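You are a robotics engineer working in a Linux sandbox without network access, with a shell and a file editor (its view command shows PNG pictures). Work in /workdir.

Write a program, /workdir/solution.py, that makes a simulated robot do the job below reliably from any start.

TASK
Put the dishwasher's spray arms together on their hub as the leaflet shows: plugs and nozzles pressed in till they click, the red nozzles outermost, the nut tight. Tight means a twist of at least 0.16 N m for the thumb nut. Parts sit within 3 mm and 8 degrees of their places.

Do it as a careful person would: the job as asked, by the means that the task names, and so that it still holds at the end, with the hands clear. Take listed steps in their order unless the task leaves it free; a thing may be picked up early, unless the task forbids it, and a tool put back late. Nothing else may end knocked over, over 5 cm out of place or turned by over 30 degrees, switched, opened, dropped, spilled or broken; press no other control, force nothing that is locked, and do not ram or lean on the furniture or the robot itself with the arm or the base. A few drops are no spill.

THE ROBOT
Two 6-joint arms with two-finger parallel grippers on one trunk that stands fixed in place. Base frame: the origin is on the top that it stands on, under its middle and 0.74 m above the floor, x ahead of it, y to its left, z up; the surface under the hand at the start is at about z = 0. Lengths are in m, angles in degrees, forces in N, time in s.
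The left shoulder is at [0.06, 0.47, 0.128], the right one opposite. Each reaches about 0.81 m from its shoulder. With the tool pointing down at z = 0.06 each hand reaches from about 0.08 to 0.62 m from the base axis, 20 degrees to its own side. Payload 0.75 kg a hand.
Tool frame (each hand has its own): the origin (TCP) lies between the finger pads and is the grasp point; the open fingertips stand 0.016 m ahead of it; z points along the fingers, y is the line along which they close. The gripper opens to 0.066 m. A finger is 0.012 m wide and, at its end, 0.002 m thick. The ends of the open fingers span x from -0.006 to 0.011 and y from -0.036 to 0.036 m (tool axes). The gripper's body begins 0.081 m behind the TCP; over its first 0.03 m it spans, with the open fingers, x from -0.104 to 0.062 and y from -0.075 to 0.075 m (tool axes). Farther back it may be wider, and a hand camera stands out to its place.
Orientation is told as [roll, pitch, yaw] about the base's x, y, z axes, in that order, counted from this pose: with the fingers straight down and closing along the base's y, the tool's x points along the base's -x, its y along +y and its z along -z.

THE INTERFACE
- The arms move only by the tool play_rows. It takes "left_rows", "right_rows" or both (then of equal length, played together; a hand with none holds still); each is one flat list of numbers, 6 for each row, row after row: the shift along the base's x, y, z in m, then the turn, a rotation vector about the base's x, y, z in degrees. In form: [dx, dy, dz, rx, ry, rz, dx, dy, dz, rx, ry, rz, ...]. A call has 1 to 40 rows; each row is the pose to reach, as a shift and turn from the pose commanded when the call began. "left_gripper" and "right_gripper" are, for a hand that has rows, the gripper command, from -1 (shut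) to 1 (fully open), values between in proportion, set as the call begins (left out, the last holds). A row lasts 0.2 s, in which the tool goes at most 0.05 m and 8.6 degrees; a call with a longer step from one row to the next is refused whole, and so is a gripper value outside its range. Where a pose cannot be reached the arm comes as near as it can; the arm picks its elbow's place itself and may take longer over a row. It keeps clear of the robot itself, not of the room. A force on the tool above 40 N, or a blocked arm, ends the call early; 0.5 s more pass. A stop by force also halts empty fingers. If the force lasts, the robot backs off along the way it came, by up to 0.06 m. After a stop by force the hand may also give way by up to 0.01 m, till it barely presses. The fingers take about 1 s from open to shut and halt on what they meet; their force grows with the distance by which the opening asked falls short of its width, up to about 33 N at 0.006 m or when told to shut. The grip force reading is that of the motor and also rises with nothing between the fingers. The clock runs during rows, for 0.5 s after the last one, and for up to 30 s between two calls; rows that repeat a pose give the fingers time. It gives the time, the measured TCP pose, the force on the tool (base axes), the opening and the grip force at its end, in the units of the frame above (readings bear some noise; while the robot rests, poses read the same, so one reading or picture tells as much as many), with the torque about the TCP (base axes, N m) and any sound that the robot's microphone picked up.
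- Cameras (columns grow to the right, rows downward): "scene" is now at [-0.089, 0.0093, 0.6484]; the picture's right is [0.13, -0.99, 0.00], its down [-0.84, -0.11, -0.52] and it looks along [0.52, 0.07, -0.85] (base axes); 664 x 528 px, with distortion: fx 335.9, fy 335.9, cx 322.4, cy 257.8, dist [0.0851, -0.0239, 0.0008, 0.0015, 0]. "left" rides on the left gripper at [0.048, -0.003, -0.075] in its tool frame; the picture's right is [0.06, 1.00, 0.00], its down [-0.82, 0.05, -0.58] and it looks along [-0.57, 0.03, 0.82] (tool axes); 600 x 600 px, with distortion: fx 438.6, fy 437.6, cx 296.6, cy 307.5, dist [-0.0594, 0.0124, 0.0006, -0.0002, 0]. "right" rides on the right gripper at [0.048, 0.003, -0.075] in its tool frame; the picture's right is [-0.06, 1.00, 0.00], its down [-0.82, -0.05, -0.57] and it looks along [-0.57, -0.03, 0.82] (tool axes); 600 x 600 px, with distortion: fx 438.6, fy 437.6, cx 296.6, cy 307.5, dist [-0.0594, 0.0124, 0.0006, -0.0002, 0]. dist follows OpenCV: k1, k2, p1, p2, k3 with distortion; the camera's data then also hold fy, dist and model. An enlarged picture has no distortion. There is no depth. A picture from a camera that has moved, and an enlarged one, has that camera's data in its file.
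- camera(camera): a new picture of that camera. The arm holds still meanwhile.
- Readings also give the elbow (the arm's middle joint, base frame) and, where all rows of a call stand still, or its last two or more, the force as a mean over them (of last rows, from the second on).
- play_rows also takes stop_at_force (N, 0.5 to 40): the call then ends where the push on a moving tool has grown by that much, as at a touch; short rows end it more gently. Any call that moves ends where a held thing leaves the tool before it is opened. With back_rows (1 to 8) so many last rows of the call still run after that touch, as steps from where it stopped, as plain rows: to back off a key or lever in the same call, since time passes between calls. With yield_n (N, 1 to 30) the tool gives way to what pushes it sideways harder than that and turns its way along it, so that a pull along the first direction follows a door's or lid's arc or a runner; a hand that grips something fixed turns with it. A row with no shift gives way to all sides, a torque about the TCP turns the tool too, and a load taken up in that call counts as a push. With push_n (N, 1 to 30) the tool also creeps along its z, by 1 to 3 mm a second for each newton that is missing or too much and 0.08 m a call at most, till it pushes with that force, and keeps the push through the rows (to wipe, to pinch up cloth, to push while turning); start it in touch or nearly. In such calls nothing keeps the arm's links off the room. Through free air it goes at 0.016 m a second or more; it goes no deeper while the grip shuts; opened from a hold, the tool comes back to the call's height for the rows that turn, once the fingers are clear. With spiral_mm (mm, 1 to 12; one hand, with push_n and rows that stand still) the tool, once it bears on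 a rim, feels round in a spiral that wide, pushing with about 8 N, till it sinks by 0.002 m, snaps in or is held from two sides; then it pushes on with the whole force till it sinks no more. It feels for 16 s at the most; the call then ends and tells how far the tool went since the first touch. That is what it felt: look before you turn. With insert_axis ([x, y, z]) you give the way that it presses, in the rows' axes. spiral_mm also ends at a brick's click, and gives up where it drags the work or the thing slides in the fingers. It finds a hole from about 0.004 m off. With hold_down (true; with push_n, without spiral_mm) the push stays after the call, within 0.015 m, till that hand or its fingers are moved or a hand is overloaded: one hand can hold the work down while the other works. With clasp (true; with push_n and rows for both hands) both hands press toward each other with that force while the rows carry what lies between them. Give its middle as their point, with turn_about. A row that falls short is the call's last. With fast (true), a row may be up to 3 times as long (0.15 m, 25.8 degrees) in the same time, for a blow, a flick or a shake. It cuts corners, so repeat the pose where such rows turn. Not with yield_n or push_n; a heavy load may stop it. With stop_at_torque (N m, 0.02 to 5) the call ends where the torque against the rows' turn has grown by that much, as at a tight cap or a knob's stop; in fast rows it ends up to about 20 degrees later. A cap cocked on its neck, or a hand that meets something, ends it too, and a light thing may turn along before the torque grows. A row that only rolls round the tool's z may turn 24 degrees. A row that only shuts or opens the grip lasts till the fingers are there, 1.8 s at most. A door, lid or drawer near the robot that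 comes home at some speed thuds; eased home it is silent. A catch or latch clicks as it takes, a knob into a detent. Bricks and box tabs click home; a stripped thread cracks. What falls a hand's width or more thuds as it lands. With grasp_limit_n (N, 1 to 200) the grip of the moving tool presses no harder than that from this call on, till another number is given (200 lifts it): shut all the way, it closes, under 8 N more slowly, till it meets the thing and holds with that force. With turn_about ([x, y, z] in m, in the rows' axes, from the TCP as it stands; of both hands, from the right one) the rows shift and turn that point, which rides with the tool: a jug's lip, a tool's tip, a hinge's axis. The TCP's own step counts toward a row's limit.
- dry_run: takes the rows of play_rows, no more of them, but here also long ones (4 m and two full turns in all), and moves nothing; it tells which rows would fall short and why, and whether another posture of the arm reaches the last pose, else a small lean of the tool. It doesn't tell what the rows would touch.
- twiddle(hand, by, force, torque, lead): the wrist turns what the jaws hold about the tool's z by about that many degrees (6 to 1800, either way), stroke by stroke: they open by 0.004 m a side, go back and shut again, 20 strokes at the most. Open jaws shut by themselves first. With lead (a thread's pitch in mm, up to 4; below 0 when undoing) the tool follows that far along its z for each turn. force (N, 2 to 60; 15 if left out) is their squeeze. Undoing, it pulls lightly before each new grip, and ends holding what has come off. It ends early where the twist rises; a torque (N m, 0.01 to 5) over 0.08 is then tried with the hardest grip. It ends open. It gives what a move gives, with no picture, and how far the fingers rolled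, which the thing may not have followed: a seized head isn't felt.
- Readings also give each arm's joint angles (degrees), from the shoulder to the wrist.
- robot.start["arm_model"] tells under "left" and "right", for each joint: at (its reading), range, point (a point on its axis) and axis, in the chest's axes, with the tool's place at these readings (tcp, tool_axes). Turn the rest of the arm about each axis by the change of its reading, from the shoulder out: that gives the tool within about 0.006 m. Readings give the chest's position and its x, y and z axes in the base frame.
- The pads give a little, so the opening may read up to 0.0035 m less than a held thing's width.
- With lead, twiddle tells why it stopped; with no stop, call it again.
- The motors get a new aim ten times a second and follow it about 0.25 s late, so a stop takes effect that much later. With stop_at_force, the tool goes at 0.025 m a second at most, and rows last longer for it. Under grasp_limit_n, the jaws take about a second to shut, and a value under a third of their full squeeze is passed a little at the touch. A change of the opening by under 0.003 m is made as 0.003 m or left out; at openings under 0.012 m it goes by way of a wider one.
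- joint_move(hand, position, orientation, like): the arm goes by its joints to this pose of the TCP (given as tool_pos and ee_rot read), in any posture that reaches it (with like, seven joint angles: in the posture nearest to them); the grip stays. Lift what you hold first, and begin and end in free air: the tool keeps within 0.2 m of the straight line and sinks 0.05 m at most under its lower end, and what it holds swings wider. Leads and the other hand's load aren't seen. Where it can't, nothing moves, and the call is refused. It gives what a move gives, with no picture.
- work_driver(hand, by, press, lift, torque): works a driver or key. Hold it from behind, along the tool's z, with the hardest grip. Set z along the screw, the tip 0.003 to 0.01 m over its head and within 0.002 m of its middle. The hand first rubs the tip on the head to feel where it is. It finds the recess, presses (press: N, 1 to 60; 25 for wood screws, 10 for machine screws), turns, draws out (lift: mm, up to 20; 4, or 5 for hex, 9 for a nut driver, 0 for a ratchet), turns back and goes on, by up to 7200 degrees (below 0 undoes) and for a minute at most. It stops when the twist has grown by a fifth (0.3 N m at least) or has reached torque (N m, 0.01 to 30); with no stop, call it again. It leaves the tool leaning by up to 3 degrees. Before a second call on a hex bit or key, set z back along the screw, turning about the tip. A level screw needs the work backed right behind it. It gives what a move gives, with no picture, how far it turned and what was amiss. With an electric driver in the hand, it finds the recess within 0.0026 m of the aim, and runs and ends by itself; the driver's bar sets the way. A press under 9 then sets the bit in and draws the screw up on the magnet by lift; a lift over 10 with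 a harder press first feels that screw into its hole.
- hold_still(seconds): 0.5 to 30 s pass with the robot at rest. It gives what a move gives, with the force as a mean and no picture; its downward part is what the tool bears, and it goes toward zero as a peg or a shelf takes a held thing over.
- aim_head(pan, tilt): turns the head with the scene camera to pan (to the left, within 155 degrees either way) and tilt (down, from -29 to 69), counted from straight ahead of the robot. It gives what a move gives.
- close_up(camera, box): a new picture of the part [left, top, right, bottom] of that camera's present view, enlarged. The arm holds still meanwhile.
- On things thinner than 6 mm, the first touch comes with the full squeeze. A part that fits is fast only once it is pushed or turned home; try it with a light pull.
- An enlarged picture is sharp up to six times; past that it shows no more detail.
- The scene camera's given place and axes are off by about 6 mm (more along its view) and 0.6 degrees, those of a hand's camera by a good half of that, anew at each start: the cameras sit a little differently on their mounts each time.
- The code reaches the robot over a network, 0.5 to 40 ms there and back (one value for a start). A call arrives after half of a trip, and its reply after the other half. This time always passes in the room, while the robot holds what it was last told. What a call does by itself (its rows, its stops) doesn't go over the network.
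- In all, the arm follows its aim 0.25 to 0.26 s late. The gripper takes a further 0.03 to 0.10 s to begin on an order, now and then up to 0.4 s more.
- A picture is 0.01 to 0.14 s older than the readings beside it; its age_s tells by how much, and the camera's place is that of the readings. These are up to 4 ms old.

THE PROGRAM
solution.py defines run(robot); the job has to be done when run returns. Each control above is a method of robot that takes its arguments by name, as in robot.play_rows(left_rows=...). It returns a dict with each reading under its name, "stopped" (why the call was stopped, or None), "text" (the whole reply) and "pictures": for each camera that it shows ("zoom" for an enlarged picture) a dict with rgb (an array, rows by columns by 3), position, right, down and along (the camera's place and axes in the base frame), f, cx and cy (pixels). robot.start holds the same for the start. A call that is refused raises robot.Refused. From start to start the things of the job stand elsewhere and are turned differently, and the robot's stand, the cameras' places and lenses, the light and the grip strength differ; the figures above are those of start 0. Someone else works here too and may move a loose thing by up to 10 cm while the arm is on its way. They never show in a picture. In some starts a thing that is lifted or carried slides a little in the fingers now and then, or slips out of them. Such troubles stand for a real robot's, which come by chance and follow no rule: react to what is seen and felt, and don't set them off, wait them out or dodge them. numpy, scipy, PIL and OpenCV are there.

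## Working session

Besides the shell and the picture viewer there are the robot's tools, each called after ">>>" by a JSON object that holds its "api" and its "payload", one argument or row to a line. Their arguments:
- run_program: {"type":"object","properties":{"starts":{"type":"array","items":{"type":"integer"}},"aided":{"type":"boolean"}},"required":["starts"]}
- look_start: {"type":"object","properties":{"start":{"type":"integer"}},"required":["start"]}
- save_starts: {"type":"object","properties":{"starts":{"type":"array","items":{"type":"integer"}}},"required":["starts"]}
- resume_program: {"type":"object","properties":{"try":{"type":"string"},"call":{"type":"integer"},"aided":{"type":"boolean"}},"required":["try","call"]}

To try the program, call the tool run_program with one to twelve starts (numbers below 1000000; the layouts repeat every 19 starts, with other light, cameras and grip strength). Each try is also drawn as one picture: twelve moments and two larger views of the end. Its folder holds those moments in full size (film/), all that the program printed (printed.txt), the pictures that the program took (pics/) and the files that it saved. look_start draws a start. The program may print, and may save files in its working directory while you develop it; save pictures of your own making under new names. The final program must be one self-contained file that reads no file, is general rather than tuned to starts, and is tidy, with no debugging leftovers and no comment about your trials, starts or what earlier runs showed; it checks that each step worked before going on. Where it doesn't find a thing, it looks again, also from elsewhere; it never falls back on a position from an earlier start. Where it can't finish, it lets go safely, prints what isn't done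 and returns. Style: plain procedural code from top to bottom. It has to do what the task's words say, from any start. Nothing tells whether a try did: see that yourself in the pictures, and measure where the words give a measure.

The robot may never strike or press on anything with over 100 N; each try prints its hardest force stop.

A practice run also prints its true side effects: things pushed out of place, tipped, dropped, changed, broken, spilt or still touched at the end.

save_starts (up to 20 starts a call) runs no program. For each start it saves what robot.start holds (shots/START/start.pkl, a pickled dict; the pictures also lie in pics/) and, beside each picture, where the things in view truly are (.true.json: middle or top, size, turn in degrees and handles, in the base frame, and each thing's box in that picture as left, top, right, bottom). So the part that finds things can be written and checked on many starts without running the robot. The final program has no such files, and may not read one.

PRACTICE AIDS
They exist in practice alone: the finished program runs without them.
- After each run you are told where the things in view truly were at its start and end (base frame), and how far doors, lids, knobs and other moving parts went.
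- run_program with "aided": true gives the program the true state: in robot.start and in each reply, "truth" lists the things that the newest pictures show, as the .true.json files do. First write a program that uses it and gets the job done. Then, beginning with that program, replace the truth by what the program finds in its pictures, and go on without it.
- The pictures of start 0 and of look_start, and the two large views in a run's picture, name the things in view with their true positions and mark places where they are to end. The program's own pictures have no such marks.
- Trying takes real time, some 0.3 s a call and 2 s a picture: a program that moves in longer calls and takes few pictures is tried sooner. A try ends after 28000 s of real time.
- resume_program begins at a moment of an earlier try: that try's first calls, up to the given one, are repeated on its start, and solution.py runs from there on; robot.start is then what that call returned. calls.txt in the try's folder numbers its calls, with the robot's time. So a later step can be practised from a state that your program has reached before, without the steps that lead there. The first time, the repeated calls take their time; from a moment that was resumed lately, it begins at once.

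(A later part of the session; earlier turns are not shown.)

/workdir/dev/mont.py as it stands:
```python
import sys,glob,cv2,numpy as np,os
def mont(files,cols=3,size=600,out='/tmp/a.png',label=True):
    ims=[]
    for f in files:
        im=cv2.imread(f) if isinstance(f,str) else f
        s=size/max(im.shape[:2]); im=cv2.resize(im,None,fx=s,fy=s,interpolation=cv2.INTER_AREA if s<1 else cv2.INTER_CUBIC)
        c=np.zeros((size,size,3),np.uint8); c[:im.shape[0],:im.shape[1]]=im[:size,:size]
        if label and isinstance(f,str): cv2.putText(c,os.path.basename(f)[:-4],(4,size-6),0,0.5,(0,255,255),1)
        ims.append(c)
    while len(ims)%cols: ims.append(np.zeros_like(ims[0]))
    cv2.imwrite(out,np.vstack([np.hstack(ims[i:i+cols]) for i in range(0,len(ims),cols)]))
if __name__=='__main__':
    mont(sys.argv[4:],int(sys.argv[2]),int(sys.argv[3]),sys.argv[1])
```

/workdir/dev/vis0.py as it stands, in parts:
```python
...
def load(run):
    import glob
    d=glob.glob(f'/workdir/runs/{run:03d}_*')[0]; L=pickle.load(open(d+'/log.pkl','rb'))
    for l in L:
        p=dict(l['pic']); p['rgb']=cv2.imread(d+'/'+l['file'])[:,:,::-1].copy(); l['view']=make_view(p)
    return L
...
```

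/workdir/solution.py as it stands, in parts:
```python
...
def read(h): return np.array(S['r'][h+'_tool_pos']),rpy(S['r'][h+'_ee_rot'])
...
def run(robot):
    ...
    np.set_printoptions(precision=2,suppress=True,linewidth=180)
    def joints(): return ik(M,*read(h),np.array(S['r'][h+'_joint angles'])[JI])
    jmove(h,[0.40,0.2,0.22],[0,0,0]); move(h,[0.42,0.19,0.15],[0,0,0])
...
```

```bash
mkdir -p /workdir/src && cd /workdir/src && cat > a_base.py <<'E'
"""Put the dishwasher's spray arms together on their hub.

Lengths are in mm, angles in degrees and poses are 4 x 4 matrices in the base frame.
"""
import cv2
import numpy as np
from numpy.linalg import inv, norm
from scipy.optimize import least_squares
from scipy.spatial.transform import Rotation


class Trouble(Exception):
    """A step did not come out as it should."""


job = {}
arms = {}
things = []


# ---------------------------------------------------------------- geometry

def turn(x=0.0, y=0.0, z=0.0):
    return cv2.Rodrigues(np.radians([x, y, z]))[0]


def pose(place=(0, 0, 0), axes=np.eye(3)):
    T = np.eye(4)
    T[:3, :3], T[:3, 3] = axes, place
    return T


def nudge(change):
    return pose(change[:3], turn(*change[3:]))


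def change_of(T):
    return np.r_[T[:3, 3], Rotation.from_matrix(T[:3, :3]).as_rotvec(degrees=True)]


def apply(T, points):
    return np.asarray(points, float) @ T[:3, :3].T + T[:3, 3]


def raised(T, height):
    return pose((0, 0, height)) @ T


def heading(vector):
    return np.degrees(np.arctan2(vector[1], vector[0]))


def wrap(angle, period=360):
    return (angle + period / 2) % period - period / 2


def tilt_of(T):
    return np.degrees(np.arccos(np.clip(T[2, 2], -1, 1)))
E
cat > d_arm.py <<'E'


# ---------------------------------------------------------------- the arms

DOWN = np.diag([-1.0, 1.0, -1.0])
TIP = np.array([3.6, 0.0, 16.5])
JOINTS = [0, 1, 3, 4, 5, 6]
FRICTION = np.array([0.2, 0.5, 0.45, 0.2, 0.18, 0.22])
STIFFNESS = np.array([43.0, 265.0, 227.0, 10.0, 37.0, 10.0])
TOO_SMALL = np.array([0.25, 0.25, 0.12, 0.05, 0.05, 0.3])
TRAVEL_HEIGHT = 185
FULL_OPENING = 66


def read_pose(reply, name):
    axes = Rotation.from_euler("xyz", reply[name + "_ee_rot"], degrees=True).as_matrix()
    return pose(1000 * np.array(reply[name + "_tool_pos"]), axes @ DOWN)


def camera_pose(picture):
    axes = np.stack([picture["right"], picture["down"], picture["along"]], 1)
    return pose(1000 * np.array(picture["position"]), Rotation.from_matrix(axes).as_matrix())


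def set_up_arm(name, start):
    """An arm's 'error' holds its joint offsets, its base's shift and its camera's misfit."""
    model = start["arm_model"][name]
    shoulder, elbow, wrist = 1000 * np.array(model["point"])[[1, 3, 5]]
    upper = elbow - shoulder
    aim = read_pose(start, name)
    arm = dict(
        name=name, shoulder=shoulder + 1000 * np.array(start["chest position"]),
        links=(norm(upper), norm(wrist - elbow), norm(1000 * np.array(model["tcp"]) - wrist)),
        rise=heading([upper @ turn(z=-model["at"][0])[:, 0], upper[2]]) + model["at"][1],
        range=np.array(model["range"])[JOINTS], aim=aim, error=np.zeros(15),
        mount=inv(aim) @ camera_pose(start["pictures"][name]), bias=np.zeros(6), held=None)
    take_readings(arm, start)
    return arm


def take_readings(arm, reply):
    name = arm["name"]
    arm["q"] = inverse(arm, read_pose(reply, name), np.array(reply[name + "_joint angles"])[JOINTS])
    arm["width"] = 1000 * reply[name + "_width"]


def forward(arm, q):
    upper, fore, hand = arm["links"]
    base = turn(z=-q[0])
    elbow = base @ turn(y=q[1] + q[2] - 90)
    axes = elbow @ turn(x=-q[3]) @ turn(y=q[4]) @ turn(x=-q[5]) @ turn(y=90)
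    place = upper * (base @ turn(y=q[1] - arm["rise"]))[:, 0] + fore * elbow[:, 0]
    return pose(arm["shoulder"] + place + hand * axes[:, 2], axes)


def inverse(arm, T, near=np.zeros(6)):
    upper, fore, hand = arm["links"]
    wrist = T[:3, 3] - hand * T[:3, 2] - arm["shoulder"]
    span = min(norm(wrist), upper + fore - 0.01)
    corners = np.array([upper ** 2 - fore ** 2 + span ** 2, span ** 2 - upper ** 2 - fore ** 2])
    lift, bend = np.degrees(np.arccos(np.clip(corners / (2 * upper * np.array([span, fore])), -1, 1)))
    slope = heading([norm(wrist[:2]), wrist[2]]) + lift
    q = np.array([-heading(wrist), arm["rise"] - slope, bend + 90 - arm["rise"], 0, 0, 0])
    M = turn(y=90 - q[1] - q[2]) @ turn(z=q[0]) @ T[:3, :3] @ turn(y=-90)
    q[3:] = heading([-M[2, 0], -M[1, 0]]), tilt_of(M[::-1, ::-1]), heading([M[0, 2], -M[0, 1]])
    if abs(wrap(q[3] - near[3])) > 90:
        q[3:] = wrap(q[3] + 180), -q[4], wrap(q[5] + 180)
    return q


def tool_at(arm, q=None):
    """Where the tool truly is when the joints read q."""
    q = arm["q"] if q is None else q
    return pose(arm["error"][6:9]) @ forward(arm, q + arm["error"][:6])


def camera_at(arm, q):
    return tool_at(arm, q) @ arm["mount"] @ nudge(arm["error"][9:])


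def joints_for(arm, T):
    return inverse(arm, pose(-arm["error"][6:9]) @ T) - arm["error"][:6]


def reachable(arm, T, least_bend=40):
    q = joints_for(arm, T)
    inside = (q > arm["range"][:, 0] + 4) & (q < arm["range"][:, 1] - 4)
    return bool(inside.all() and least_bend < q[2] < 160 and abs(q[3]) < 80 and abs(q[4]) > 12)


def jacobian(arm, q, point):
    """Shift of a point of the tool, and the tool's turn, for a degree of each joint."""
    T = tool_at(arm, q)
    columns = []
    for step in 0.01 * np.eye(6):
        moved = tool_at(arm, q + step)
        columns.append(np.r_[apply(moved, point) - apply(T, point), change_of(moved @ inv(T))[3:]])
    return 100 * np.array(columns).T


def sag(arm, q):
    """How far the arm's own weight pulls each joint past its command."""
    upper, fore = np.cos(np.radians([arm["rise"] - q[1], q[1] + q[2] - 90]))
    return np.array([0, 0.62 * upper + 0.52 * fore, 0.5 * fore, 0, 0, 0])


def drive(arm, path, opening=None, push=None, touching=False, **options):
    """Play joint angles, a row each, making up for sag, friction and a push (N, one a row)."""
    name = arm["name"]
    steps = np.diff(np.vstack([arm["q"], path]), axis=0)
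    moving = np.abs(steps).sum(0) > 0.04
    aims, side = [], np.zeros(6)
    for k, (q, step) in enumerate(zip(path, steps)):
        side = np.where(np.abs(step) > 0.002, np.sign(step), side) * moving
        command = q - sag(arm, q) - arm["bias"] + FRICTION * side
        if push is not None:
            command += 3.283 * (push[k] @ jacobian(arm, q, TIP)[:3]) / STIFFNESS
        aims.append(forward(arm, command))
    if opening is not None:
        options[name + "_gripper"] = float(np.clip(2 * opening / FULL_OPENING - 1, -1, 1))
    aims = within_row_limits(arm["aim"], aims)
    for first in range(0, len(aims), 40):
        rows = [np.r_[(T - arm["aim"])[:3, 3] / 1000, change_of(T @ inv(arm["aim"]))[3:]]
                for T in aims[first:first + 40]]
        reply = job["robot"].play_rows(**{name + "_rows": np.ravel(rows).tolist()}, **options)
        take_readings(arm, reply)
        arm["aim"] = read_pose(reply, name) if reply["stopped"] else aims[first:first + 40][-1]
        if reply["stopped"]:
            return reply
    if not touching:
        arm["bias"] = np.clip(arm["bias"] + (arm["q"] - path[-1]) * moving, -0.5, 0.5)
    return reply


def within_row_limits(start, aims):
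    rows = []
    for T in aims:
        change = change_of(inv(start) @ T)
        count = int(max(norm(change[:3]) / 49, norm(change[3:]) / 8.4)) + 1
        rows += [start @ nudge(change * k / count) for k in range(1, count + 1)]
        start = T
    return rows


def round_shoulder(arm, T):
    """A pose as bearing, distance and height from the shoulder, and three turns of the tool."""
    offset = T[:3, 3] - arm["shoulder"]
    axes = Rotation.from_matrix(turn(z=-heading(offset)) @ T[:3, :3] @ DOWN)
    return np.r_[heading(offset), norm(offset[:2]), offset[2], axes.as_euler("XYZ", degrees=True)]


def from_shoulder(arm, numbers):
    bearing = turn(z=numbers[0])
    axes = bearing @ Rotation.from_euler("XYZ", numbers[3:], degrees=True).as_matrix() @ DOWN
    return pose(arm["shoulder"] + bearing @ [numbers[1], 0, numbers[2]], axes)


def between(arm, start, goal, stride):
    """Poses that lead round the shoulder from start to goal and ease in at the end."""
    a, b = round_shoulder(arm, start), round_shoulder(arm, goal)
    length = norm([np.radians(b[0] - a[0]) * max(a[1], b[1]), *(b - a)[1:3]])
    angle = norm(b[3:] - a[3:] + [0, 0, b[0] - a[0]])
    strides = max(length / stride, angle / 7.5)
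    weights = [0.5] + [1] * int(np.ceil(strides - 1.15)) + [0.5, 0.15] if length > 3 or angle > 3 else [1, 0.3]
    return [from_shoulder(arm, a + (b - a) * part) for part in np.cumsum(weights) / sum(weights)]


def spare_small_moves(arm, goal, point):
    """The pose near goal that brings the point there without tiny moves of the sticky joints."""
    q = joints_for(arm, goal)
    free = np.abs(q - arm["q"]) > TOO_SMALL
    free[3:5] = True
    weights = np.array([1, 1, 0.4, 0.6, 0.6, 0.3])
    J = jacobian(arm, q, point) * weights[:, None]
    change = np.where(free, 0, arm["q"] - q)
    change[free] = np.linalg.lstsq(J[:, free], -J @ change, rcond=None)[0]
    return tool_at(arm, q + change)


def move(arm, *goals, stride=42, point=TIP, **options):
    """Move the tool through these poses."""
    start, poses = tool_at(arm), []
    for goal in (*goals[:-1], spare_small_moves(arm, goals[-1], point)):
        poses += between(arm, start, goal, stride)
        start = goal
    return drive(arm, [joints_for(arm, T) for T in poses], **options)


def travel(arm, goal, height=TRAVEL_HEIGHT, **options):
    """Go up, across at a height that clears the work, and down to the goal."""
    start = tool_at(arm)
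    corners = [raised(T, height - apply(T, TIP)[2]) for T in (start, goal) if apply(T, TIP)[2] < height - 5]
    return move(arm, *corners, goal, **options)


def tool_pose(tip, yaw, lean=0.0):
    """The fingertips at tip, closing level across the heading yaw and leaning toward it."""
    return pose(tip, turn(z=yaw) @ turn(y=-lean) @ DOWN) @ pose(-TIP)


def bearing_of(arm, place):
    return heading(np.asarray(place)[:2] - arm["shoulder"][:2])


def park(arm):
    travel(arm, tool_pose([*(arm["shoulder"][:2] + [270, 0]), 240], 0), opening=FULL_OPENING)
E
cat > x_dev.py <<'E'


# ---- development only
import pickle, time, os
np.set_printoptions(precision=2, suppress=True, linewidth=200)
class Spy:
    def __init__(s, robot):
        s.r = robot; s.start = robot.start; s.Refused = robot.Refused; s.n = 0; s.t0 = time.time(); s.t = robot.start.get('t'); s.truth = robot.start.get('truth'); s.log = []
    def __getattr__(s, name):
        def call(**kw):
            r = getattr(s.r, name)(**kw); s.n += 1; s.t = r.get('t', s.t)
            if r.get('truth'): s.truth = r['truth']
            d = {k: v for k, v in r.items() if k != 'pictures'}
            if r.get('pictures'):
                d['pictures'] = {}
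                for c, p in r['pictures'].items():
                    d['pictures'][c] = {k: v for k, v in p.items() if k != 'rgb'}
                    cv2.imwrite(f'c{s.n:04d}.png', p['rgb'][:, :, ::-1], [cv2.IMWRITE_PNG_COMPRESSION, 1])
            s.log.append(dict(n=s.n, call=name, kw=kw, reply=d, tag=job.get('tag'), state=pickle.dumps((arms, [dict(t) for t in things])) if r.get('pictures') else None))
            if r.get('stopped'): print(f'  [{s.n}] STOP', r['stopped'])
            snd = [l for l in r.get('text', '').split('\n') if 'sound' in l.lower() or 'heard' in l.lower()]
            if snd: print(f'  [{s.n}]', snd)
            return r
        return call
    def save(s):
        st = {k: v for k, v in s.start.items() if k != 'pictures'}; st['pictures'] = {c: {k: v for k, v in p.items() if k != 'rgb'} for c, p in s.start.get('pictures', {}).items()}
        pickle.dump((st, s.log), open('log.pkl', 'wb'))
        print('calls', s.n, 'sim', s.t, 'real', round(time.time() - s.t0))
E
cat > x_collect.py <<'E'
def aimed(arm, target, distance, lean, side, roll, off):
    axes = turn(z=bearing_of(arm, target)) @ turn(x=side) @ turn(y=-lean) @ turn(z=roll) @ DOWN
    return pose(target - axes @ (arm['mount'][:3, 3] + distance * turn(y=-off)[:, 2]), axes)
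def run(robot):
    robot = job['robot'] = Spy(robot)
    try:
        print(os.getcwd(), os.path.exists('/workdir/src/a_base.py'), os.cpu_count())
        for n in ('left', 'right'): arms[n] = set_up_arm(n, robot.start)
        for a in arms.values(): park(a)
        job['tag'] = 'scene'
        robot.aim_head(pan=0, tilt=56); r = robot.camera(camera='scene'); pic = r['pictures']['scene']
        tr = {}
        for t in r['truth']: tr.setdefault(t['name'], []).append(1000 * np.array(t['centre']))
        Ti = inv(camera_pose(pic))
        for y0, y1 in ((60, 580), (-250, 250), (-620, -80)):
            P = apply(Ti, [[x, y, 20] for x in (110, 560) for y in (y0, y1)]); U = P[:, :2] / P[:, 2:] * pic['f'] + [pic['cx'], pic['cy']]
            robot.close_up(camera='scene', box=[int(v) for v in np.clip(np.r_[U.min(0), U.max(0)], 0, [663, 527, 663, 527])])
        hub = tr['spray arm hub'][0] * [1, 1, 0] + [0, 0, 40]
        for a, tray in ((arms['left'], tr['narrow rinse arm'][0]), (arms['right'], np.mean(tr['white nozzle'] + tr['flush plug'], 0))):
            views = [(hub, 290, 10, 0, 0, 18), (hub, 280, 25, 20, 60, 12), (hub, 300, 10, -15, 105, 22), (hub, 270, 35, 0, 0, 10), (hub, 280, 25, -20, -60, 22), (hub, 300, 10, 15, -105, 14),
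                     (tray, 300, 5, -12, -70, 15), (tray, 290, -5, 0, 0, 15), (tray, 300, 10, 12, 70, 15)]
            for k, (t, d, lean, side, roll, off) in enumerate(views):
                while lean < 60 and not reachable(a, aimed(a, t, d, lean, side, roll, off), 45): lean += 5
                T = aimed(a, t, d, lean, side, roll, off); job['tag'] = 'hub' if k < 6 else 'tray'
                if lean >= 60: print('skip', k); continue
                travel(a, T, opening=40 if k == 7 else 66)
                print(a['name'], k, lean, apply(T, TIP).round(0), a['q'].round(0), 'err', a['q'] - joints_for(a, T), 'bias', a['bias'])
                robot.camera(camera=a['name'])
                if k in (0, 7): job['tag'] = 'fingers'; robot.close_up(camera=a['name'], box=[100, 150, 500, 550])
            park(a)
    finally:
        robot.save()
E
cat > mk.sh <<'E'
#!/bin/bash
cd /workdir/src; cat "$@" > ../solution.py; python3 -m py_compile ../solution.py
E
chmod +x mk.sh; ./mk.sh a_base.py d_arm.py x_dev.py x_collect.py
cd /workdir; python3 - <<'E'
import pickle,sys
exec(open('solution.py').read())
for k in range(0,19,3):
    s=pickle.load(open(f'shots/{k}/start.pkl','rb'))
    for n in('left','right'):
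        a=set_up_arm(n,s); q=np.array(s[n+'_joint angles'])[JOINTS]
        print(a['shoulder'],np.array(a['links']),round(a['rise'],2),a['q']-q,change_of(inv(forward(a,a['q']))@a['aim']),change_of(a['mount']))
rng=np.random.default_rng(0)
for i in range(5):
    q=rng.uniform([-80,-40,40,-80,-60,-170],[80,40,150,80,120,170]); T=forward(a,q); print(q,inverse(a,T)-q,abs(from_shoulder(a,round_shoulder(a,T))-T).max())
E
```

```text
[ 60. 470. 128.] [305.93 299.95 199.73] 78.77 [ 0.02  0.    0.1  -0.01 -0.07  0.11] [ 0.  0.  0. -0.  0.  0.] [ 47.03  -3.2  -74.44 -28.05 -26.49  83.6 ]
[  60. -470.  128.] [305.91 300.03 199.72] 105.93 [-102.04   27.14  -27.08    0.06   -0.01 -101.43] [-0. -0.  0.  0.  0.  0.] [ 47.63   1.84 -74.12 -26.84 -28.53  90.17]
[ 59.9 470.  128. ] [305.92 299.91 199.73] 78.77 [-0.04  0.07 -0.1  -0.08  0.03  0.06] [-0.  0.  0. -0.  0. -0.] [ 48.76  -1.72 -74.02 -28.08 -26.54  83.65]
[  59.9 -470.   128. ] [305.84 300.03 199.72] 80.04 [-58.18   1.25  -1.23   0.2    0.03 -57.87] [-0.  0.  0. -0. -0. -0.] [ 48.1    4.14 -74.06 -26.91 -28.57  90.19]
[ 59.9 470.  128.1] [305.84 300.01 199.72] 78.77 [ 0.05 -0.05 -0.02 -0.1  -0.04  0.03] [-0.  0.  0.  0. -0.  0.] [ 48.04  -1.74 -74.04 -28.03 -26.46  83.55]
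[  59.9 -470.   128.1] [305.9  300.02 199.82] 78.78 [-1.38 -0.04 -0.01  0.19 -0.05 -1.27] [ 0.  0.  0.  0.  0. -0.] [ 47.61   3.87 -74.13 -26.82 -28.44  90.23]
[ 60.2 469.9 128. ] [305.87 300.08 199.73] 78.79 [ 0.02 -0.17  0.21  0.04 -0.14  0.13] [ 0.  0. -0. -0.  0.  0.] [ 47.27  -2.43 -74.15 -28.06 -26.49  83.6 ]
[  60.2 -470.1  128. ] [305.9  299.94 199.72] 80.13 [-54.48   1.31  -1.33  -0.34  -0.07 -54.12] [ 0.  0. -0.  0.  0. -0.] [ 47.     2.2  -74.24 -26.77 -28.56  90.15]
[ 60. 470. 128.] [305.85 300.01 199.73] 78.78 [-0.01 -0.05  0.09 -0.05 -0.05  0.07] [-0. -0. -0.  0. -0. -0.] [ 49.41  -2.7  -74.41 -28.03 -26.53  83.72]
[  60. -470.  128.] [305.87 299.98 199.72] 84.31 [-64.04   5.56  -5.58   0.02   0.04 -63.84] [ 0.  0.  0. -0. -0.  0.] [ 48.57   4.07 -73.73 -26.84 -28.7   90.31]
[ 59.9 470.1 128.1] [305.89 300.   199.73] 78.78 [ 0.05  0.02  0.04 -0.03 -0.04 -0.04] [-0. -0.  0. -0.  0. -0.] [ 47.36  -2.54 -73.74 -28.15 -26.42  83.47]
[  59.9 -469.9  128.1] [305.91 299.95 199.72] 84.59 [-56.24   5.79  -5.81   0.21  -0.03 -55.82] [ 0.  0.  0.  0.  0. -0.] [ 46.7    2.31 -74.16 -26.89 -28.52  90.16]
[ 59.9 469.9 128. ] [305.84 300.06 199.84] 78.78 [-0.01 -0.08  0.25 -0.02 -0.09 -0.02] [-0. -0.  0.  0. -0. -0.] [ 47.37  -1.67 -74.44 -28.01 -26.51  83.58]
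[  59.9 -470.1  128. ] [305.92 300.06 199.72] 91.11 [-98.64  12.37 -12.33  -0.08  -0.06 -98.04] [-0.  0.  0. -0. -0.  0.] [ 46.73   3.26 -74.23 -26.84 -28.51  90.24]
[ 21.91 -18.42  44.51 -77.36  86.39 140.34] [ 0. -0. -0. -0.  0.  0.] 2.842170943040401e-14
[  17.06   18.36   99.8    69.61   86.85 -169.07] [-0.  0. -0.  0.  0.  0.] 4.440892098500626e-16
[ 57.18 -37.31 120.26 -51.9   95.37  14.1 ] [-0. -0.  0.  0. -0. -0.] 3.3306690738754696e-16
[-32.05  -6.19  43.12 -60.11  60.71  50.04] [-0. -0.  0.  0. -0. -0.] 6.106226635438361e-16
[ 18.46  -9.31 149.69  76.93  63.4   51.16] [-0. -0.  0. -0.  0.  0.] 2.842170943040401e-14
```

```bash
cd /workdir/src && python3 - <<'E'
s=open('d_arm.py').read()
s=s.replace('''    upper = elbow - shoulder
''','''    upper = elbow - shoulder
    outward = turn(z=heading(wrist - shoulder))[:, 0]
''').replace('rise=heading([upper @ turn(z=-model["at"][0])[:, 0], upper[2]]) + model["at"][1],','rise=heading([upper @ outward, upper[2]]) + model["at"][1],')
s=s.replace('''    name = arm["name"]
    arm["q"] = inverse(arm, read_pose(reply, name), np.array(reply[name + "_joint angles"])[JOINTS])
    arm["width"] = 1000 * reply[name + "_width"]''','''    arm["q"] = inverse(arm, read_pose(reply, arm["name"]))
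    arm["width"] = 1000 * reply[arm["name"] + "_width"]''')
s=s.replace('def inverse(arm, T, near=np.zeros(6)):','def inverse(arm, T):').replace('if abs(wrap(q[3] - near[3])) > 90:','if abs(q[3]) > 90:')
open('d_arm.py','w').write(s)
E
./mk.sh a_base.py d_arm.py x_dev.py x_collect.py
cd /workdir; python3 - <<'E'
import pickle,sys
exec(open('solution.py').read())
for k in range(0,19,3):
    s=pickle.load(open(f'shots/{k}/start.pkl','rb'))
    for n in('right',):
        a=set_up_arm(n,s); q=np.array(s[n+'_joint angles'])[JOINTS]
        print(round(a['rise'],2),a['q'],q, a['range'].ravel())
E
```

```text
78.78 [-51.04  10.99  76.67   0.06  93.19 -50.73] [51.  11.  76.6  0.  93.2 50.7] [-175.  175. -104.   70.    2.  178. -175.  175. -105.  126. -175.  175.]
78.77 [-29.08  -8.52  95.35   0.1   94.03 -28.97] [29.1 -8.5 95.3 -0.1 94.  28.9] [-175.  175. -104.   70.    2.  178. -175.  175. -105.  126. -175.  175.]
78.78 [ -0.68 -11.14  93.59   0.09  98.25  -0.67] [  0.7 -11.1  93.6  -0.1  98.3   0.6] [-175.  175. -104.   70.    2.  178. -175.  175. -105.  126. -175.  175.]
78.76 [-27.28  -7.96  84.64  -0.14 104.03 -27.12] [ 27.2  -7.9  84.6   0.2 104.1  27. ] [-175.  175. -104.   70.    2.  178. -175.  175. -105.  126. -175.  175.]
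78.77 [-32.04  -1.27  87.25   0.02  94.74 -31.94] [32.  -1.3 87.3  0.  94.7 31.9] [-175.  175. -104.   70.    2.  178. -175.  175. -105.  126. -175.  175.]
78.77 [-28.14   2.07  82.21   0.11  96.57 -27.92] [28.1  2.1 82.2 -0.1 96.6 27.9] [-175.  175. -104.   70.    2.  178. -175.  175. -105.  126. -175.  175.]
78.78 [-49.34  -0.46  81.91   0.02  99.34 -49.04] [49.3 -0.5 81.9  0.1 99.4 49. ] [-175.  175. -104.   70.    2.  178. -175.  175. -105.  126. -175.  175.]
```

>>> {"api": "run_program", "payload": {
  "starts": [0,8,12,14],
  "aided": true
}}

```text
start 0: the program ran to its end; ended at 71 s after 49 calls; force stops 0; side effects: none; picture: runs/010_start0/film.png
truly, at the start (base frame, m): spray arm hub middle [0.319, 0.113, 0.073], turned -174.0 degrees; bearing ring middle [0.259, 0.286, 0.01], turned -92.0 degrees; wide wash arm middle [0.335, 0.447, 0.019], turned -2.0 degrees; spacer bush middle [0.398, 0.28, 0.015], turned 166.0 degrees; narrow rinse arm middle [0.332, 0.362, 0.016], turned -2.0 degrees; flush plug middle [0.438, -0.138, 0.017], turned -84.0 degrees; flush plug middle [0.446, -0.218, 0.017], turned -84.0 degrees; white nozzle middle [0.254, -0.157, 0.018], turned -84.0 degrees; white nozzle middle [0.262, -0.237, 0.018], turned -84.0 degrees; white nozzle middle [0.36, -0.307, 0.018], turned -84.0 degrees; white nozzle middle [0.344, -0.148, 0.018], turned -84.0 degrees; red nozzle middle [0.261, -0.369, 0.014], turned -179.0 degrees; red nozzle middle [0.352, -0.228, 0.018], turned -84.0 degrees; thumb nut middle [0.455, -0.297, 0.015], turned -84.0 degrees; nozzle tray middle [0.362, -0.231, 0.007], turned -84.0 degrees; spray arm tray middle [0.332, 0.372, 0.006], turned -92.0 degrees
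truly, at the end (base frame, m): spray arm hub middle [0.319, 0.113, 0.073], turned -174.0 degrees; bearing ring middle [0.259, 0.286, 0.01], turned -92.0 degrees; wide wash arm middle [0.335, 0.447, 0.019], turned -2.0 degrees; spacer bush middle [0.398, 0.28, 0.015], turned 166.0 degrees; narrow rinse arm middle [0.332, 0.362, 0.016], turned -2.0 degrees; flush plug middle [0.438, -0.138, 0.017], turned -84.0 degrees; flush plug middle [0.446, -0.218, 0.017], turned -84.0 degrees; white nozzle middle [0.254, -0.157, 0.018], turned -84.0 degrees; white nozzle middle [0.262, -0.237, 0.018], turned -84.0 degrees; white nozzle middle [0.36, -0.307, 0.018], turned -84.0 degrees; white nozzle middle [0.344, -0.148, 0.018], turned -84.0 degrees; red nozzle middle [0.261, -0.369, 0.014], turned -179.0 degrees; red nozzle middle [0.352, -0.228, 0.018], turned -84.0 degrees; thumb nut middle [0.455, -0.297, 0.015], turned -84.0 degrees; blue t-shirt middle [0.478, -0.507, 0.049], its own corners (two of the hem, then the upper outer ends) [[0.596, -0.51, 0.007], [0.453, -0.521, 0.006], [0.593, -0.442, 0.006], [0.551, -0.571, 0.006]], the middle of its top edge [0.341, -0.484, 0.009], 12% lying open; spray arm tray middle [0.332, 0.372, 0.006], turned -92.0 degrees
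5  -0.5 ]
left 1 25 [215. 144. 188.] [ 81. -12. 113. -31.  66.  92.] err [ 0.9  -0.64 -0.04 -0.9  -0.18  0.44] bias [ 0.4  -0.5  -0.5  -0.4   0.32 -0.06]
left 2 10 [295. 118. 238.] [ 48.   5.  80.  15.  85. 101.] err [ 0.01  0.01 -0.28 -0.73 -0.14  0.82] bias [ 0.41 -0.49 -0.5  -0.5   0.18  0.5 ]
left 3 35 [261. 198. 181.] [ 52. -26. 127.   3.  44.  -4.] err [-1.24 -0.12 -0.45  2.43  0.86 -2.74] bias [-0.5 -0.5 -0.5  0.5  0.5 -0.5]
left 4 25 [343. 250. 154.] [  21.   -7.  115.   32.   65. -100.] err [ 0.02  0.59 -1.12 -0.65  1.79  0.79] bias [-0.48  0.09 -0.5  -0.15  0.5   0.29]
left 5 10 [284. 118. 239.] [ 67.   6.  78. -16.  90. -95.] err [ 0.15  0.71 -2.21  0.9   2.05 -1.26] bias [-0.33  0.5  -0.5   0.5   0.5  -0.5 ]
left 6 5 [335. 440. 202.] [ -3. -16. 108.  13.  89. -95.] err [-0.28  0.12 -1.49 -0.04  1.93  0.03] bias [-0.5   0.5  -0.5   0.46  0.5  -0.47]
left 7 -5 [319. 371. 207.] [ 21. -12. 103.   0.  93.  -1.] err [-0.02 -0.71 -0.75  0.31  0.56  0.05] bias [-0.5  -0.21 -0.5   0.5   0.5  -0.42]
left 8 10 [260. 315. 199.] [ 51. -24. 117. -17.  83.  99.] err [ 1.2  -0.41 -0.48 -1.32  0.18  0.79] bias [ 0.5  -0.5  -0.5  -0.5   0.5   0.37]
right 0 15 [283.  28. 207.] [-66.  29.  50.  -0.  86.   1.] err [-0.19 -0.22 -0.18 -0.23 -0.3   0.47] bias [ 0.28 -0.37 -0.5  -0.5   0.2   0.5 ]
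right 1 25 [348.  10. 189.] [-50.  27.  62. -26.  74.  75.] err [ 0.02  1.39 -1.7   0.01  2.17 -0.67] bias [ 0.3   0.5  -0.5  -0.49  0.5  -0.17]
right 2 25 [310.  50. 229.] [-71.  29.  49.  16.  79. 104.] err [-0.16  1.47 -4.71 -0.46  3.88  1.16] bias [ 0.17  0.5  -0.5  -0.5   0.5   0.5 ]
right 3 35 [279.  18. 182.] [-66.  11.  88.  -1.  46.   1.] err [ 0.25 -0.49  0.07 -1.15 -0.07  0.97] bias [ 0.42  0.01 -0.43 -0.5   0.43  0.5 ]
right 4 25 [190.  60. 153.] [-86.  23.  74.  29.  66. -83.] err [-0.51 -0.95  0.88  0.65 -0.9  -0.51] bias [-0.09 -0.5   0.45  0.15 -0.47 -0.01]
right 5 25 [305.  32. 225.] [-57.  24.  59. -17.  75. -99.] err [-0.14  0.31 -1.67  0.88  0.99 -0.93] bias [-0.24 -0.2  -0.5   0.5   0.49 -0.5 ]
right 6 5 [ 280. -169.  204.] [-61.   1.  91.  13.  87. -88.] err [ 0.01 -0.18 -0.14 -0.   -0.16  0.51] bias [-0.23 -0.38 -0.5   0.5   0.33  0.01]
right 7 -5 [ 341. -212.  209.] [-42.   9.  79.  -2.  97.   1.] err [ 0.77  0.02 -0.51 -1.57  0.31  0.37] bias [ 0.5  -0.36 -0.5  -0.5   0.5   0.38]
right 8 10 [ 367. -284.  201.] [-23.  -4.  97. -15.  82.  90.] err [-0.16  0.95 -1.19  0.    1.79 -0.05] bias [ 0.34  0.5  -0.5  -0.5   0.5   0.33]
calls 49 sim 70.8 real 63

start 8: the program ran to its end; ended at 67 s after 49 calls; force stops 0; side effects: none; picture: runs/010_start8/film.png
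truly, at the start (base frame, m): spray arm hub middle [0.389, -0.119, 0.073], turned -83.0 degrees; bearing ring middle [0.262, 0.138, 0.01], turned -82.0 degrees; wide wash arm middle [0.308, 0.309, 0.019], turned 8.0 degrees; spacer bush middle [0.447, 0.143, 0.015], turned 73.0 degrees; narrow rinse arm middle [0.32, 0.225, 0.016], turned 8.0 degrees; flush plug middle [0.43, -0.301, 0.017], turned -91.0 degrees; flush plug middle [0.428, -0.381, 0.017], turned -91.0 degrees; white nozzle middle [0.245, -0.297, 0.018], turned -91.0 degrees; white nozzle middle [0.243, -0.377, 0.018], turned -91.0 degrees; white nozzle middle [0.331, -0.459, 0.018], turned -91.0 degrees; white nozzle middle [0.335, -0.299, 0.018], turned -91.0 degrees; red nozzle middle [0.256, -0.485, 0.014], turned -132.0 degrees; red nozzle middle [0.333, -0.379, 0.018], turned -91.0 degrees; thumb nut middle [0.426, -0.461, 0.015], turned -91.0 degrees; nozzle tray middle [0.343, -0.384, 0.007], turned -91.0 degrees; spray arm tray middle [0.318, 0.235, 0.006], turned -82.0 degrees
truly, at the end (base frame, m): spray arm hub middle [0.389, -0.119, 0.073], turned -83.0 degrees; bearing ring middle [0.262, 0.138, 0.01], turned -82.0 degrees; wide wash arm middle [0.308, 0.309, 0.019], turned 8.0 degrees; spacer bush middle [0.447, 0.143, 0.015], turned 73.0 degrees; narrow rinse arm middle [0.32, 0.225, 0.016], turned 8.0 degrees; flush plug middle [0.43, -0.301, 0.017], turned -91.0 degrees; flush plug middle [0.428, -0.381, 0.017], turned -91.0 degrees; white nozzle middle [0.245, -0.297, 0.018], turned -91.0 degrees; white nozzle middle [0.243, -0.377, 0.018], turned -91.0 degrees; white nozzle middle [0.331, -0.459, 0.018], turned -91.0 degrees; white nozzle middle [0.335, -0.299, 0.018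], turned -91.0 degrees; red nozzle middle [0.256, -0.485, 0.014], turned -132.0 degrees; red nozzle middle [0.333, -0.379, 0.018], turned -91.0 degrees; thumb nut middle [0.426, -0.461, 0.015], turned -91.0 degrees; nozzle tray middle [0.343, -0.384, 0.007], turned -91.0 degrees; blue t-shirt middle [0.478, -0.656, 0.049], its own corners (two of the hem, then the upper outer ends) [[0.596, -0.66, 0.007], [0.453, -0.671, 0.006], [0.594, -0.592, 0.006], [0.552, -0.72, 0.006]], the middle of its top edge [0.341, -0.634, 0.009], 12% lying open
5  -0.09]
left 1 25 [289. -75. 188.] [ 76.  34.  50. -26.  76.  72.] err [ 0.13  0.4  -1.14 -0.79  0.67  0.05] bias [ 0.34 -0.1  -0.5  -0.5   0.17 -0.03]
left 2 30 [331. -58. 221.] [ 57.  28.  56.  15.  68. 104.] err [-0.08  1.17 -1.49 -0.85  1.63  1.4 ] bias [ 0.26  0.5  -0.5  -0.5   0.5   0.5 ]
left 3 35 [342. -27. 182.] [60. 18. 78.  1. 48. -1.] err [-0.1  -0.4   0.61  0.49 -0.8  -0.4 ] bias [ 0.16  0.1   0.11 -0.01 -0.3   0.1 ]
left 4 25 [430.  14. 154.] [ 42.  33.  57.  28.  72. -79.] err [-0.52 -0.14 -0.29  0.86  0.57 -0.39] bias [-0.36 -0.04 -0.19  0.5   0.27 -0.29]
left 5 30 [327. -50. 220.] [ 70.  26.  58. -18.  68. -98.] err [ 0.13  1.12 -1.63  0.74  1.28 -0.98] bias [-0.23  0.5  -0.5   0.5   0.5  -0.5 ]
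left 6 5 [352. 296. 202.] [ 23.  -5.  98.  13.  87. -91.] err [-0.36 -0.43 -0.5   0.42  0.82 -0.14] bias [-0.5   0.07 -0.5   0.5   0.5  -0.5 ]
left 7 -5 [312. 238. 208.] [43.  0. 90. -1. 94. -0.] err [ 0.36 -0.64  0.09 -0.47 -0.56  0.31] bias [-0.14 -0.5  -0.41  0.03 -0.06 -0.19]
left 8 10 [236. 208. 199.] [ 67. -12. 107. -16.  82.  94.] err [ 1.11  0.6  -0.3  -1.12  1.07  1.  ] bias [ 0.5  0.1 -0.5 -0.5  0.5  0.5]
right 0 10 [ 337. -176.  215.] [-47.   2.  88.   0.  80.   0.] err [-0.2  -0.31  0.63  0.3  -0.12 -0.01] bias [ 0.12 -0.5   0.21 -0.16 -0.17  0.41]
right 1 25 [ 382. -226.  190.] [-23.  -3. 104. -30.  66.  88.] err [ 0.16  0.54 -0.48 -0.28  0.83 -0.04] bias [ 0.29  0.04 -0.27 -0.44  0.5   0.36]
right 2 10 [ 390. -139.  239.] [-53.  15.  67.  15.  90. 102.] err [-0.04  0.15 -0.91 -0.53  0.51  0.29] bias [ 0.24  0.19 -0.5  -0.5   0.5   0.5 ]
right 3 35 [ 320. -195.  182.] [-46. -18. 122.  -0.  41.   1.] err [ 0.07 -0.68  0.66 -0.02 -0.48  0.02] bias [ 0.32 -0.49  0.16 -0.5   0.02  0.5 ]
right 4 25 [ 250. -126.  154.] [-77.  -2. 110.  34.  63. -98.] err [-0.71  0.27 -0.21  1.13  0.37 -0.87] bias [-0.39 -0.23 -0.05  0.5   0.39 -0.37]
right 5 10 [ 387. -157.  239.] [-35.  13.  70. -16.  90. -96.] err [ 0.22  0.24 -0.81  0.4   0.13 -0.01] bias [-0.18  0.02 -0.5   0.5   0.5  -0.38]
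right 6 5 [ 279. -299.  205.] [-47. -16. 109.  13.  87. -94.] err [-0.04 -0.17 -0.06 -0.05 -0.19  0.19] bias [-0.21 -0.15 -0.5   0.45  0.31 -0.19]
right 7 -5 [ 323. -359.  210.] [-22. -10. 102.  -1.  93.   0.] err [ 0.39 -0.45  0.46 -0.59 -0.61  0.1 ] bias [ 0.17 -0.5  -0.04 -0.14 -0.3  -0.09]
right 8 10 [ 323. -436.  202.] [  4. -21. 114. -16.  84.  98.] err [ 0.2   0.69 -0.66 -0.41  1.13  0.51] bias [ 0.37  0.19 -0.5  -0.5   0.5   0.41]
calls 49 sim 67.2 real 62

start 12: the program ran to its end; ended at 71 s after 49 calls; force stops 0; side effects: none; picture: runs/010_start12/film.png
truly, at the start (base frame, m): spray arm hub middle [0.404, 0.017, 0.073], turned 14.0 degrees; bearing ring middle [0.285, 0.23, 0.01], turned -89.0 degrees; wide wash arm middle [0.352, 0.395, 0.019], turned 1.0 degrees; spacer bush middle [0.376, 0.199, 0.015], turned -157.0 degrees; narrow rinse arm middle [0.353, 0.31, 0.016], turned 1.0 degrees; flush plug middle [0.419, -0.196, 0.017], turned -88.0 degrees; flush plug middle [0.422, -0.276, 0.017], turned -88.0 degrees; white nozzle middle [0.234, -0.202, 0.018], turned -88.0 degrees; white nozzle middle [0.237, -0.282, 0.018], turned -88.0 degrees; white nozzle middle [0.33, -0.359, 0.018], turned -88.0 degrees; white nozzle middle [0.324, -0.199, 0.018], turned -88.0 degrees; red nozzle middle [0.191, -0.337, 0.014], turned -98.0 degrees; red nozzle middle [0.327, -0.279, 0.018], turned -88.0 degrees; thumb nut middle [0.425, -0.356, 0.015], turned -88.0 degrees; nozzle tray middle [0.337, -0.284, 0.007], turned -88.0 degrees; blue t-shirt middle [0.478, -0.556, 0.049], its own corners (two of the hem, then the upper outer ends) [[0.596, -0.56, 0.007], [0.453, -0.571, 0.006], [0.594, -0.492, 0.006], [0.552, -0.62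, 0.006]], the middle of its top edge [0.341, -0.534, 0.009], 12% lying open
truly, at the end (base frame, m): spray arm hub middle [0.404, 0.017, 0.073], turned 14.0 degrees; bearing ring middle [0.285, 0.23, 0.01], turned -89.0 degrees; wide wash arm middle [0.352, 0.395, 0.019], turned 1.0 degrees; spacer bush middle [0.376, 0.199, 0.015], turned -157.0 degrees; narrow rinse arm middle [0.353, 0.31, 0.016], turned 1.0 degrees; flush plug middle [0.419, -0.196, 0.017], turned -88.0 degrees; flush plug middle [0.422, -0.276, 0.017], turned -88.0 degrees; white nozzle middle [0.234, -0.202, 0.018], turned -88.0 degrees; white nozzle middle [0.237, -0.282, 0.018], turned -88.0 degrees; white nozzle middle [0.33, -0.359, 0.018], turned -88.0 degrees; white nozzle middle [0.324, -0.199, 0.018], turned -88.0 degrees; red nozzle middle [0.191, -0.337, 0.014], turned -98.0 degrees; red nozzle middle [0.327, -0.279, 0.018], turned -88.0 degrees; thumb nut middle [0.425, -0.356, 0.015], turned -88.0 degrees; blue t-shirt middle [0.478, -0.556, 0.049], its own corners (two of the hem, then the upper outer ends) [[0.596, -0.56, 0.007], [0.453, -0.571, 0.006], [0.594, -0.492, 0.006], [0.552, -0.62, 0.006]], the middle of its top edge [0.341, -0.534, 0.009], 12% lying open; laundry basket middle [0.475, -0.554, 0.04], turned -90.0 degrees
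 -0.5  0.5  0.5 -0.5]
left 1 25 [301.  46. 189.] [ 72.  11.  86. -28.  66.  81.] err [ 0.66 -0.51  0.86 -0.72 -0.63  0.29] bias [ 0.16 -0.5   0.36 -0.22 -0.13 -0.21]
left 2 15 [371.  35. 235.] [ 48.  26.  49.  15.  89. 104.] err [-0.08 -0.06 -1.6  -0.71  0.76  0.59] bias [ 0.08 -0.5  -0.5  -0.5   0.5   0.38]
left 3 35 [345.  99. 183.] [ 52.  -1. 104.   3.  43.  -3.] err [-0.74 -0.04 -0.11  2.72  0.53 -2.79] bias [-0.5 -0.5 -0.5  0.5  0.5 -0.5]
left 4 25 [424. 153. 155.] [ 30.  13.  89.  30.  66. -88.] err [ 0.08  0.43 -1.37 -0.37  2.73  0.68] bias [-0.42 -0.07 -0.5   0.13  0.5   0.18]
left 5 15 [357.  35. 236.] [  63.   27.   48.  -16.   93. -100.] err [ 0.25  1.48 -4.09  0.49  3.54 -1.38] bias [-0.17  0.5  -0.5   0.5   0.5  -0.5 ]
left 6 5 [365. 385. 203.] [  7.  -9. 101.  13.  89. -91.] err [-0.24  0.01 -2.09 -0.32  2.99  0.31] bias [-0.41  0.5  -0.5   0.18  0.5  -0.19]
left 7 -5 [343. 318. 207.] [28. -4. 94.  1. 94. -1.] err [-0.39 -0.9  -1.01  0.96  0.63 -0.68] bias [-0.5 -0.4 -0.5  0.5  0.5 -0.5]
left 8 10 [278. 273. 199.] [ 53. -17. 111. -16.  81.  95.] err [ 1.04 -0.63 -0.25 -1.01  0.15  0.46] bias [ 0.5  -0.5  -0.5  -0.5   0.5  -0.04]
right 0 10 [363. -48. 215.] [-54.  27.  51.  -0.  92.   0.] err [-0.02 -0.57  0.63 -0.27 -0.26 -0.19] bias [ 0.15 -0.5   0.5  -0.33 -0.5   0.28]
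right 1 25 [414. -89. 191.] [-37.  19.  74. -27.  71.  79.] err [ 0.16  1.17 -1.78 -0.22  2.06 -0.43] bias [ 0.32  0.5  -0.5  -0.5   0.5  -0.15]
right 2 20 [390. -27. 234.] [-60.  26.  51.  16.  84. 104.] err [-0.08  0.23 -1.98 -0.29  1.7   0.93] bias [ 0.23  0.5  -0.5  -0.5   0.5   0.5 ]
right 3 35 [348. -69. 183.] [-54.   3.  99.  -1.  42.   1.] err [ 0.03 -0.72  0.59 -0.73 -0.87  0.51] bias [ 0.26 -0.22  0.09 -0.5  -0.37  0.5 ]
right 4 25 [268. -12. 154.] [-77.  16.  85.  31.  64. -88.] err [-0.53 -0.4  -0.01  1.13  0.39 -0.99] bias [-0.27 -0.5   0.09  0.5   0.02 -0.49]
right 5 20 [384. -50. 231.] [-45.  22.  59. -17.  81. -98.] err [-0.    0.84 -2.04  0.66  1.12 -0.69] bias [-0.27  0.34 -0.5   0.5   0.5  -0.5 ]
right 6 5 [ 259. -219.  205.] [-60.  -9. 101.  13.  87. -92.] err [-0.62 -0.49 -0.32  0.44  0.22 -0.62] bias [-0.5  -0.15 -0.5   0.5   0.5  -0.5 ]
right 7 -5 [ 320. -264.  209.] [-38.  -2.  92.  -1.  94.   1.] err [ 0.69 -0.47  0.08 -0.96 -0.29  0.61] bias [ 0.19 -0.5  -0.42 -0.46  0.21  0.11]
right 8 10 [ 341. -335.  202.] [-16. -12. 106. -15.  83.  94.] err [ 0.58  1.02 -0.85 -0.24  1.34  0.18] bias [ 0.5   0.5  -0.5  -0.5   0.5   0.29]
calls 49 sim 70.8 real 62

start 14: the program ran to its end; ended at 68 s after 49 calls; force stops 0; side effects: none; picture: runs/010_start14/film.png
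truly, at the start (base frame, m): spray arm hub middle [0.296, -0.104, 0.073], turned 111.0 degrees; bearing ring middle [0.246, 0.14, 0.01], turned -86.0 degrees; wide wash arm middle [0.303, 0.307, 0.019], turned 4.0 degrees; spacer bush middle [0.439, 0.154, 0.015], turned -38.0 degrees; narrow rinse arm middle [0.31, 0.223, 0.016], turned 4.0 degrees; flush plug middle [0.44, -0.306, 0.017], turned -90.0 degrees; flush plug middle [0.44, -0.386, 0.017], turned -90.0 degrees; white nozzle middle [0.255, -0.306, 0.018], turned -90.0 degrees; white nozzle middle [0.255, -0.386, 0.018], turned -90.0 degrees; white nozzle middle [0.345, -0.466, 0.018], turned -90.0 degrees; white nozzle middle [0.345, -0.306, 0.018], turned -90.0 degrees; red nozzle middle [0.229, -0.577, 0.009], turned -131.0 degrees; red nozzle middle [0.345, -0.386, 0.018], turned -90.0 degrees; thumb nut middle [0.44, -0.466, 0.015], turned -90.0 degrees; nozzle tray middle [0.355, -0.391, 0.007], turned -90.0 degrees; spray arm tray middle [0.309, 0.233, 0.006], turned -86.0 degrees
truly, at the end (base frame, m): spray arm hub middle [0.396, -0.1, 0.073], turned 110.0 degrees; bearing ring middle [0.246, 0.14, 0.01], turned -86.0 degrees; wide wash arm middle [0.303, 0.307, 0.019], turned 4.0 degrees; spacer bush middle [0.439, 0.154, 0.015], turned -38.0 degrees; narrow rinse arm middle [0.31, 0.223, 0.016], turned 4.0 degrees; flush plug middle [0.44, -0.306, 0.017], turned -90.0 degrees; flush plug middle [0.44, -0.386, 0.017], turned -90.0 degrees; white nozzle middle [0.255, -0.306, 0.018], turned -90.0 degrees; white nozzle middle [0.255, -0.386, 0.018], turned -90.0 degrees; white nozzle middle [0.345, -0.466, 0.018], turned -90.0 degrees; white nozzle middle [0.345, -0.306, 0.018], turned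 -90.0 degrees; red nozzle middle [0.229, -0.577, 0.009], turned -131.0 degrees; red nozzle middle [0.345, -0.386, 0.018], turned -90.0 degrees; thumb nut middle [0.44, -0.466, 0.015], turned -90.0 degrees; nozzle tray middle [0.355, -0.391, 0.007], turned -90.0 degrees; blue t-shirt middle [0.478, -0.656, 0.049], its own corners (two of the hem, then the upper outer ends) [[0.596, -0.66, 0.007], [0.453, -0.671, 0.006], [0.594, -0.592, 0.006], [0.552, -0.72, 0.006]], the middle of its top edge [0.341, -0.634, 0.009], 12% lying open
5 [202. -48. 188.] [ 84.  22.  71. -27.  70.  78.] err [ 0.41  0.63 -0.22 -0.65  0.77  0.59] bias [ 0.25  0.36 -0.5  -0.5   0.5   0.11]
left 2 20 [260. -64. 232.] [ 63.  32.  43.  15.  86. 105.] err [-0.11  0.61 -2.43 -0.42  1.62  0.59] bias [ 0.14  0.5  -0.5  -0.5   0.5   0.5 ]
left 3 35 [260.  -7. 182.] [67.  8. 93.  1. 43. -2.] err [-0.22 -0.4   0.55  0.65 -0.94 -0.94] bias [-0.08  0.1   0.05  0.15 -0.44 -0.44]
left 4 25 [352.  23. 154.] [ 46.  22.  76.  30.  67. -85.] err [-0.59 -0.23 -0.39  0.95  1.07 -0.5 ] bias [-0.5  -0.14 -0.34  0.5   0.5  -0.5 ]
left 5 20 [252. -59. 233.] [  77.   31.   44.  -17.   87. -100.] err [ 0.17  0.77 -1.92  0.52  1.   -0.56] bias [-0.33  0.5  -0.5   0.5   0.5  -0.5 ]
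left 6 5 [344. 293. 202.] [ 24.  -6.  99.  13.  86. -91.] err [-0.49 -0.34 -0.46  0.42  0.41 -0.23] bias [-0.5   0.16 -0.5   0.5   0.5  -0.5 ]
left 7 -5 [302. 236. 208.] [44. -1. 91. -1. 93. -0.] err [ 0.44 -0.5  -0.09 -0.66 -0.51  0.35] bias [-0.06 -0.34 -0.5  -0.16 -0.01 -0.15]
left 8 10 [225. 208. 199.] [ 68. -13. 108. -16.  82.  94.] err [ 0.58  0.55 -0.55 -0.87  1.07  0.26] bias [ 0.5   0.21 -0.5  -0.5   0.5   0.12]
right 0 10 [ 256. -169.  215.] [-57.  -6.  97.  -0.  79.   1.] err [ 0.15  0.31 -0.29  0.02 -0.13  0.47] bias [ 0.12 -0.19 -0.35 -0.08 -0.03  0.33]
right 1 25 [ 308. -210.  190.] [-30. -11. 112. -31.  67.  92.] err [ 0.33  0.22  0.04 -0.5   0.76  0.23] bias [ 0.45  0.03 -0.31 -0.5   0.5   0.5 ]
right 2 10 [ 300. -123.  239.] [-64.   5.  80.  16.  87. 100.] err [-0.2   0.28 -1.11 -0.34  0.86 -0.11] bias [ 0.25  0.31 -0.5  -0.5   0.5   0.39]
right 3 35 [ 242. -191.  182.] [-57. -28. 129.  -1.  43.   1.] err [ 0.1  -1.06  0.63 -0.36 -0.47  0.44] bias [ 0.34 -0.5   0.13 -0.5   0.03  0.5 ]
right 4 25 [ 161. -136.  154.] [ -91.  -10.  118.   34.   64. -103.] err [-1.1  -0.    0.04  1.27  0.35 -1.65] bias [-0.5  -0.5   0.17  0.5   0.38 -0.5 ]
right 5 10 [ 301. -142.  239.] [-44.   4.  82. -16.  87. -94.] err [ 0.29  0.26 -0.88  0.3   0.11 -0.17] bias [-0.21 -0.24 -0.5   0.5   0.49 -0.5 ]
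right 6 5 [ 293. -304.  204.] [-45. -14. 108.  13.  87. -94.] err [-0.46 -0.09  0.35  0.02 -0.05 -0.36] bias [-0.5  -0.35 -0.13  0.48  0.41 -0.5 ]
right 7 -5 [ 334. -366.  209.] [-20.  -8. 100.  -1.  93.   1.] err [ 0.73  0.09 -0.38 -0.74 -0.2   0.7 ] bias [ 0.23 -0.26 -0.5  -0.27  0.21  0.2 ]
right 8 10 [ 331. -442.  201.] [  6. -20. 114. -15.  83.  97.] err [ 0.25  0.16 -0.09 -0.13  0.69 -0.04] bias [ 0.48 -0.11 -0.5  -0.39  0.5   0.16]
calls 49 sim 67.5 real 61
```

```bash
cd /workdir/dev; ls -la --time-style=full-iso ../runs/010_start*/printed.txt; head -3 ../runs/010_start14/printed.txt; R=../runs/010_start14; python3 mont.py /tmp/a.png 7 285 $R/c0*.png
```

```text
-rw-r--r-- 1 agent agent 2660 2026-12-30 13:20:42.389144414 +0000 ../runs/010_start0/printed.txt
-rw-r--r-- 1 agent agent 2643 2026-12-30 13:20:40.823145337 +0000 ../runs/010_start12/printed.txt
-rw-r--r-- 1 agent agent 2679 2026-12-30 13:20:40.916165562 +0000 ../runs/010_start14/printed.txt
-rw-r--r-- 1 agent agent 2660 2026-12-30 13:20:41.908195052 +0000 ../runs/010_start8/printed.txt
/workdir/runs/010_start14 True 2
left 0 15 [264. -17. 207.] [67. 24. 58. -0. 82. -1.] err [-0.17  0.02  0.13 -0.16 -0.45 -0.48] bias [-0.17 -0.27 -0.37 -0.05 -0.08 -0.48]
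left 1 25 [202. -48. 188.] [ 84.  22.  71. -27.  70.  78.] err [ 0.41  0.63 -0.22 -0.65  0.77  0.59] bias [ 0.25  0.36 -0.5  -0.5   0.5   0.11]
```

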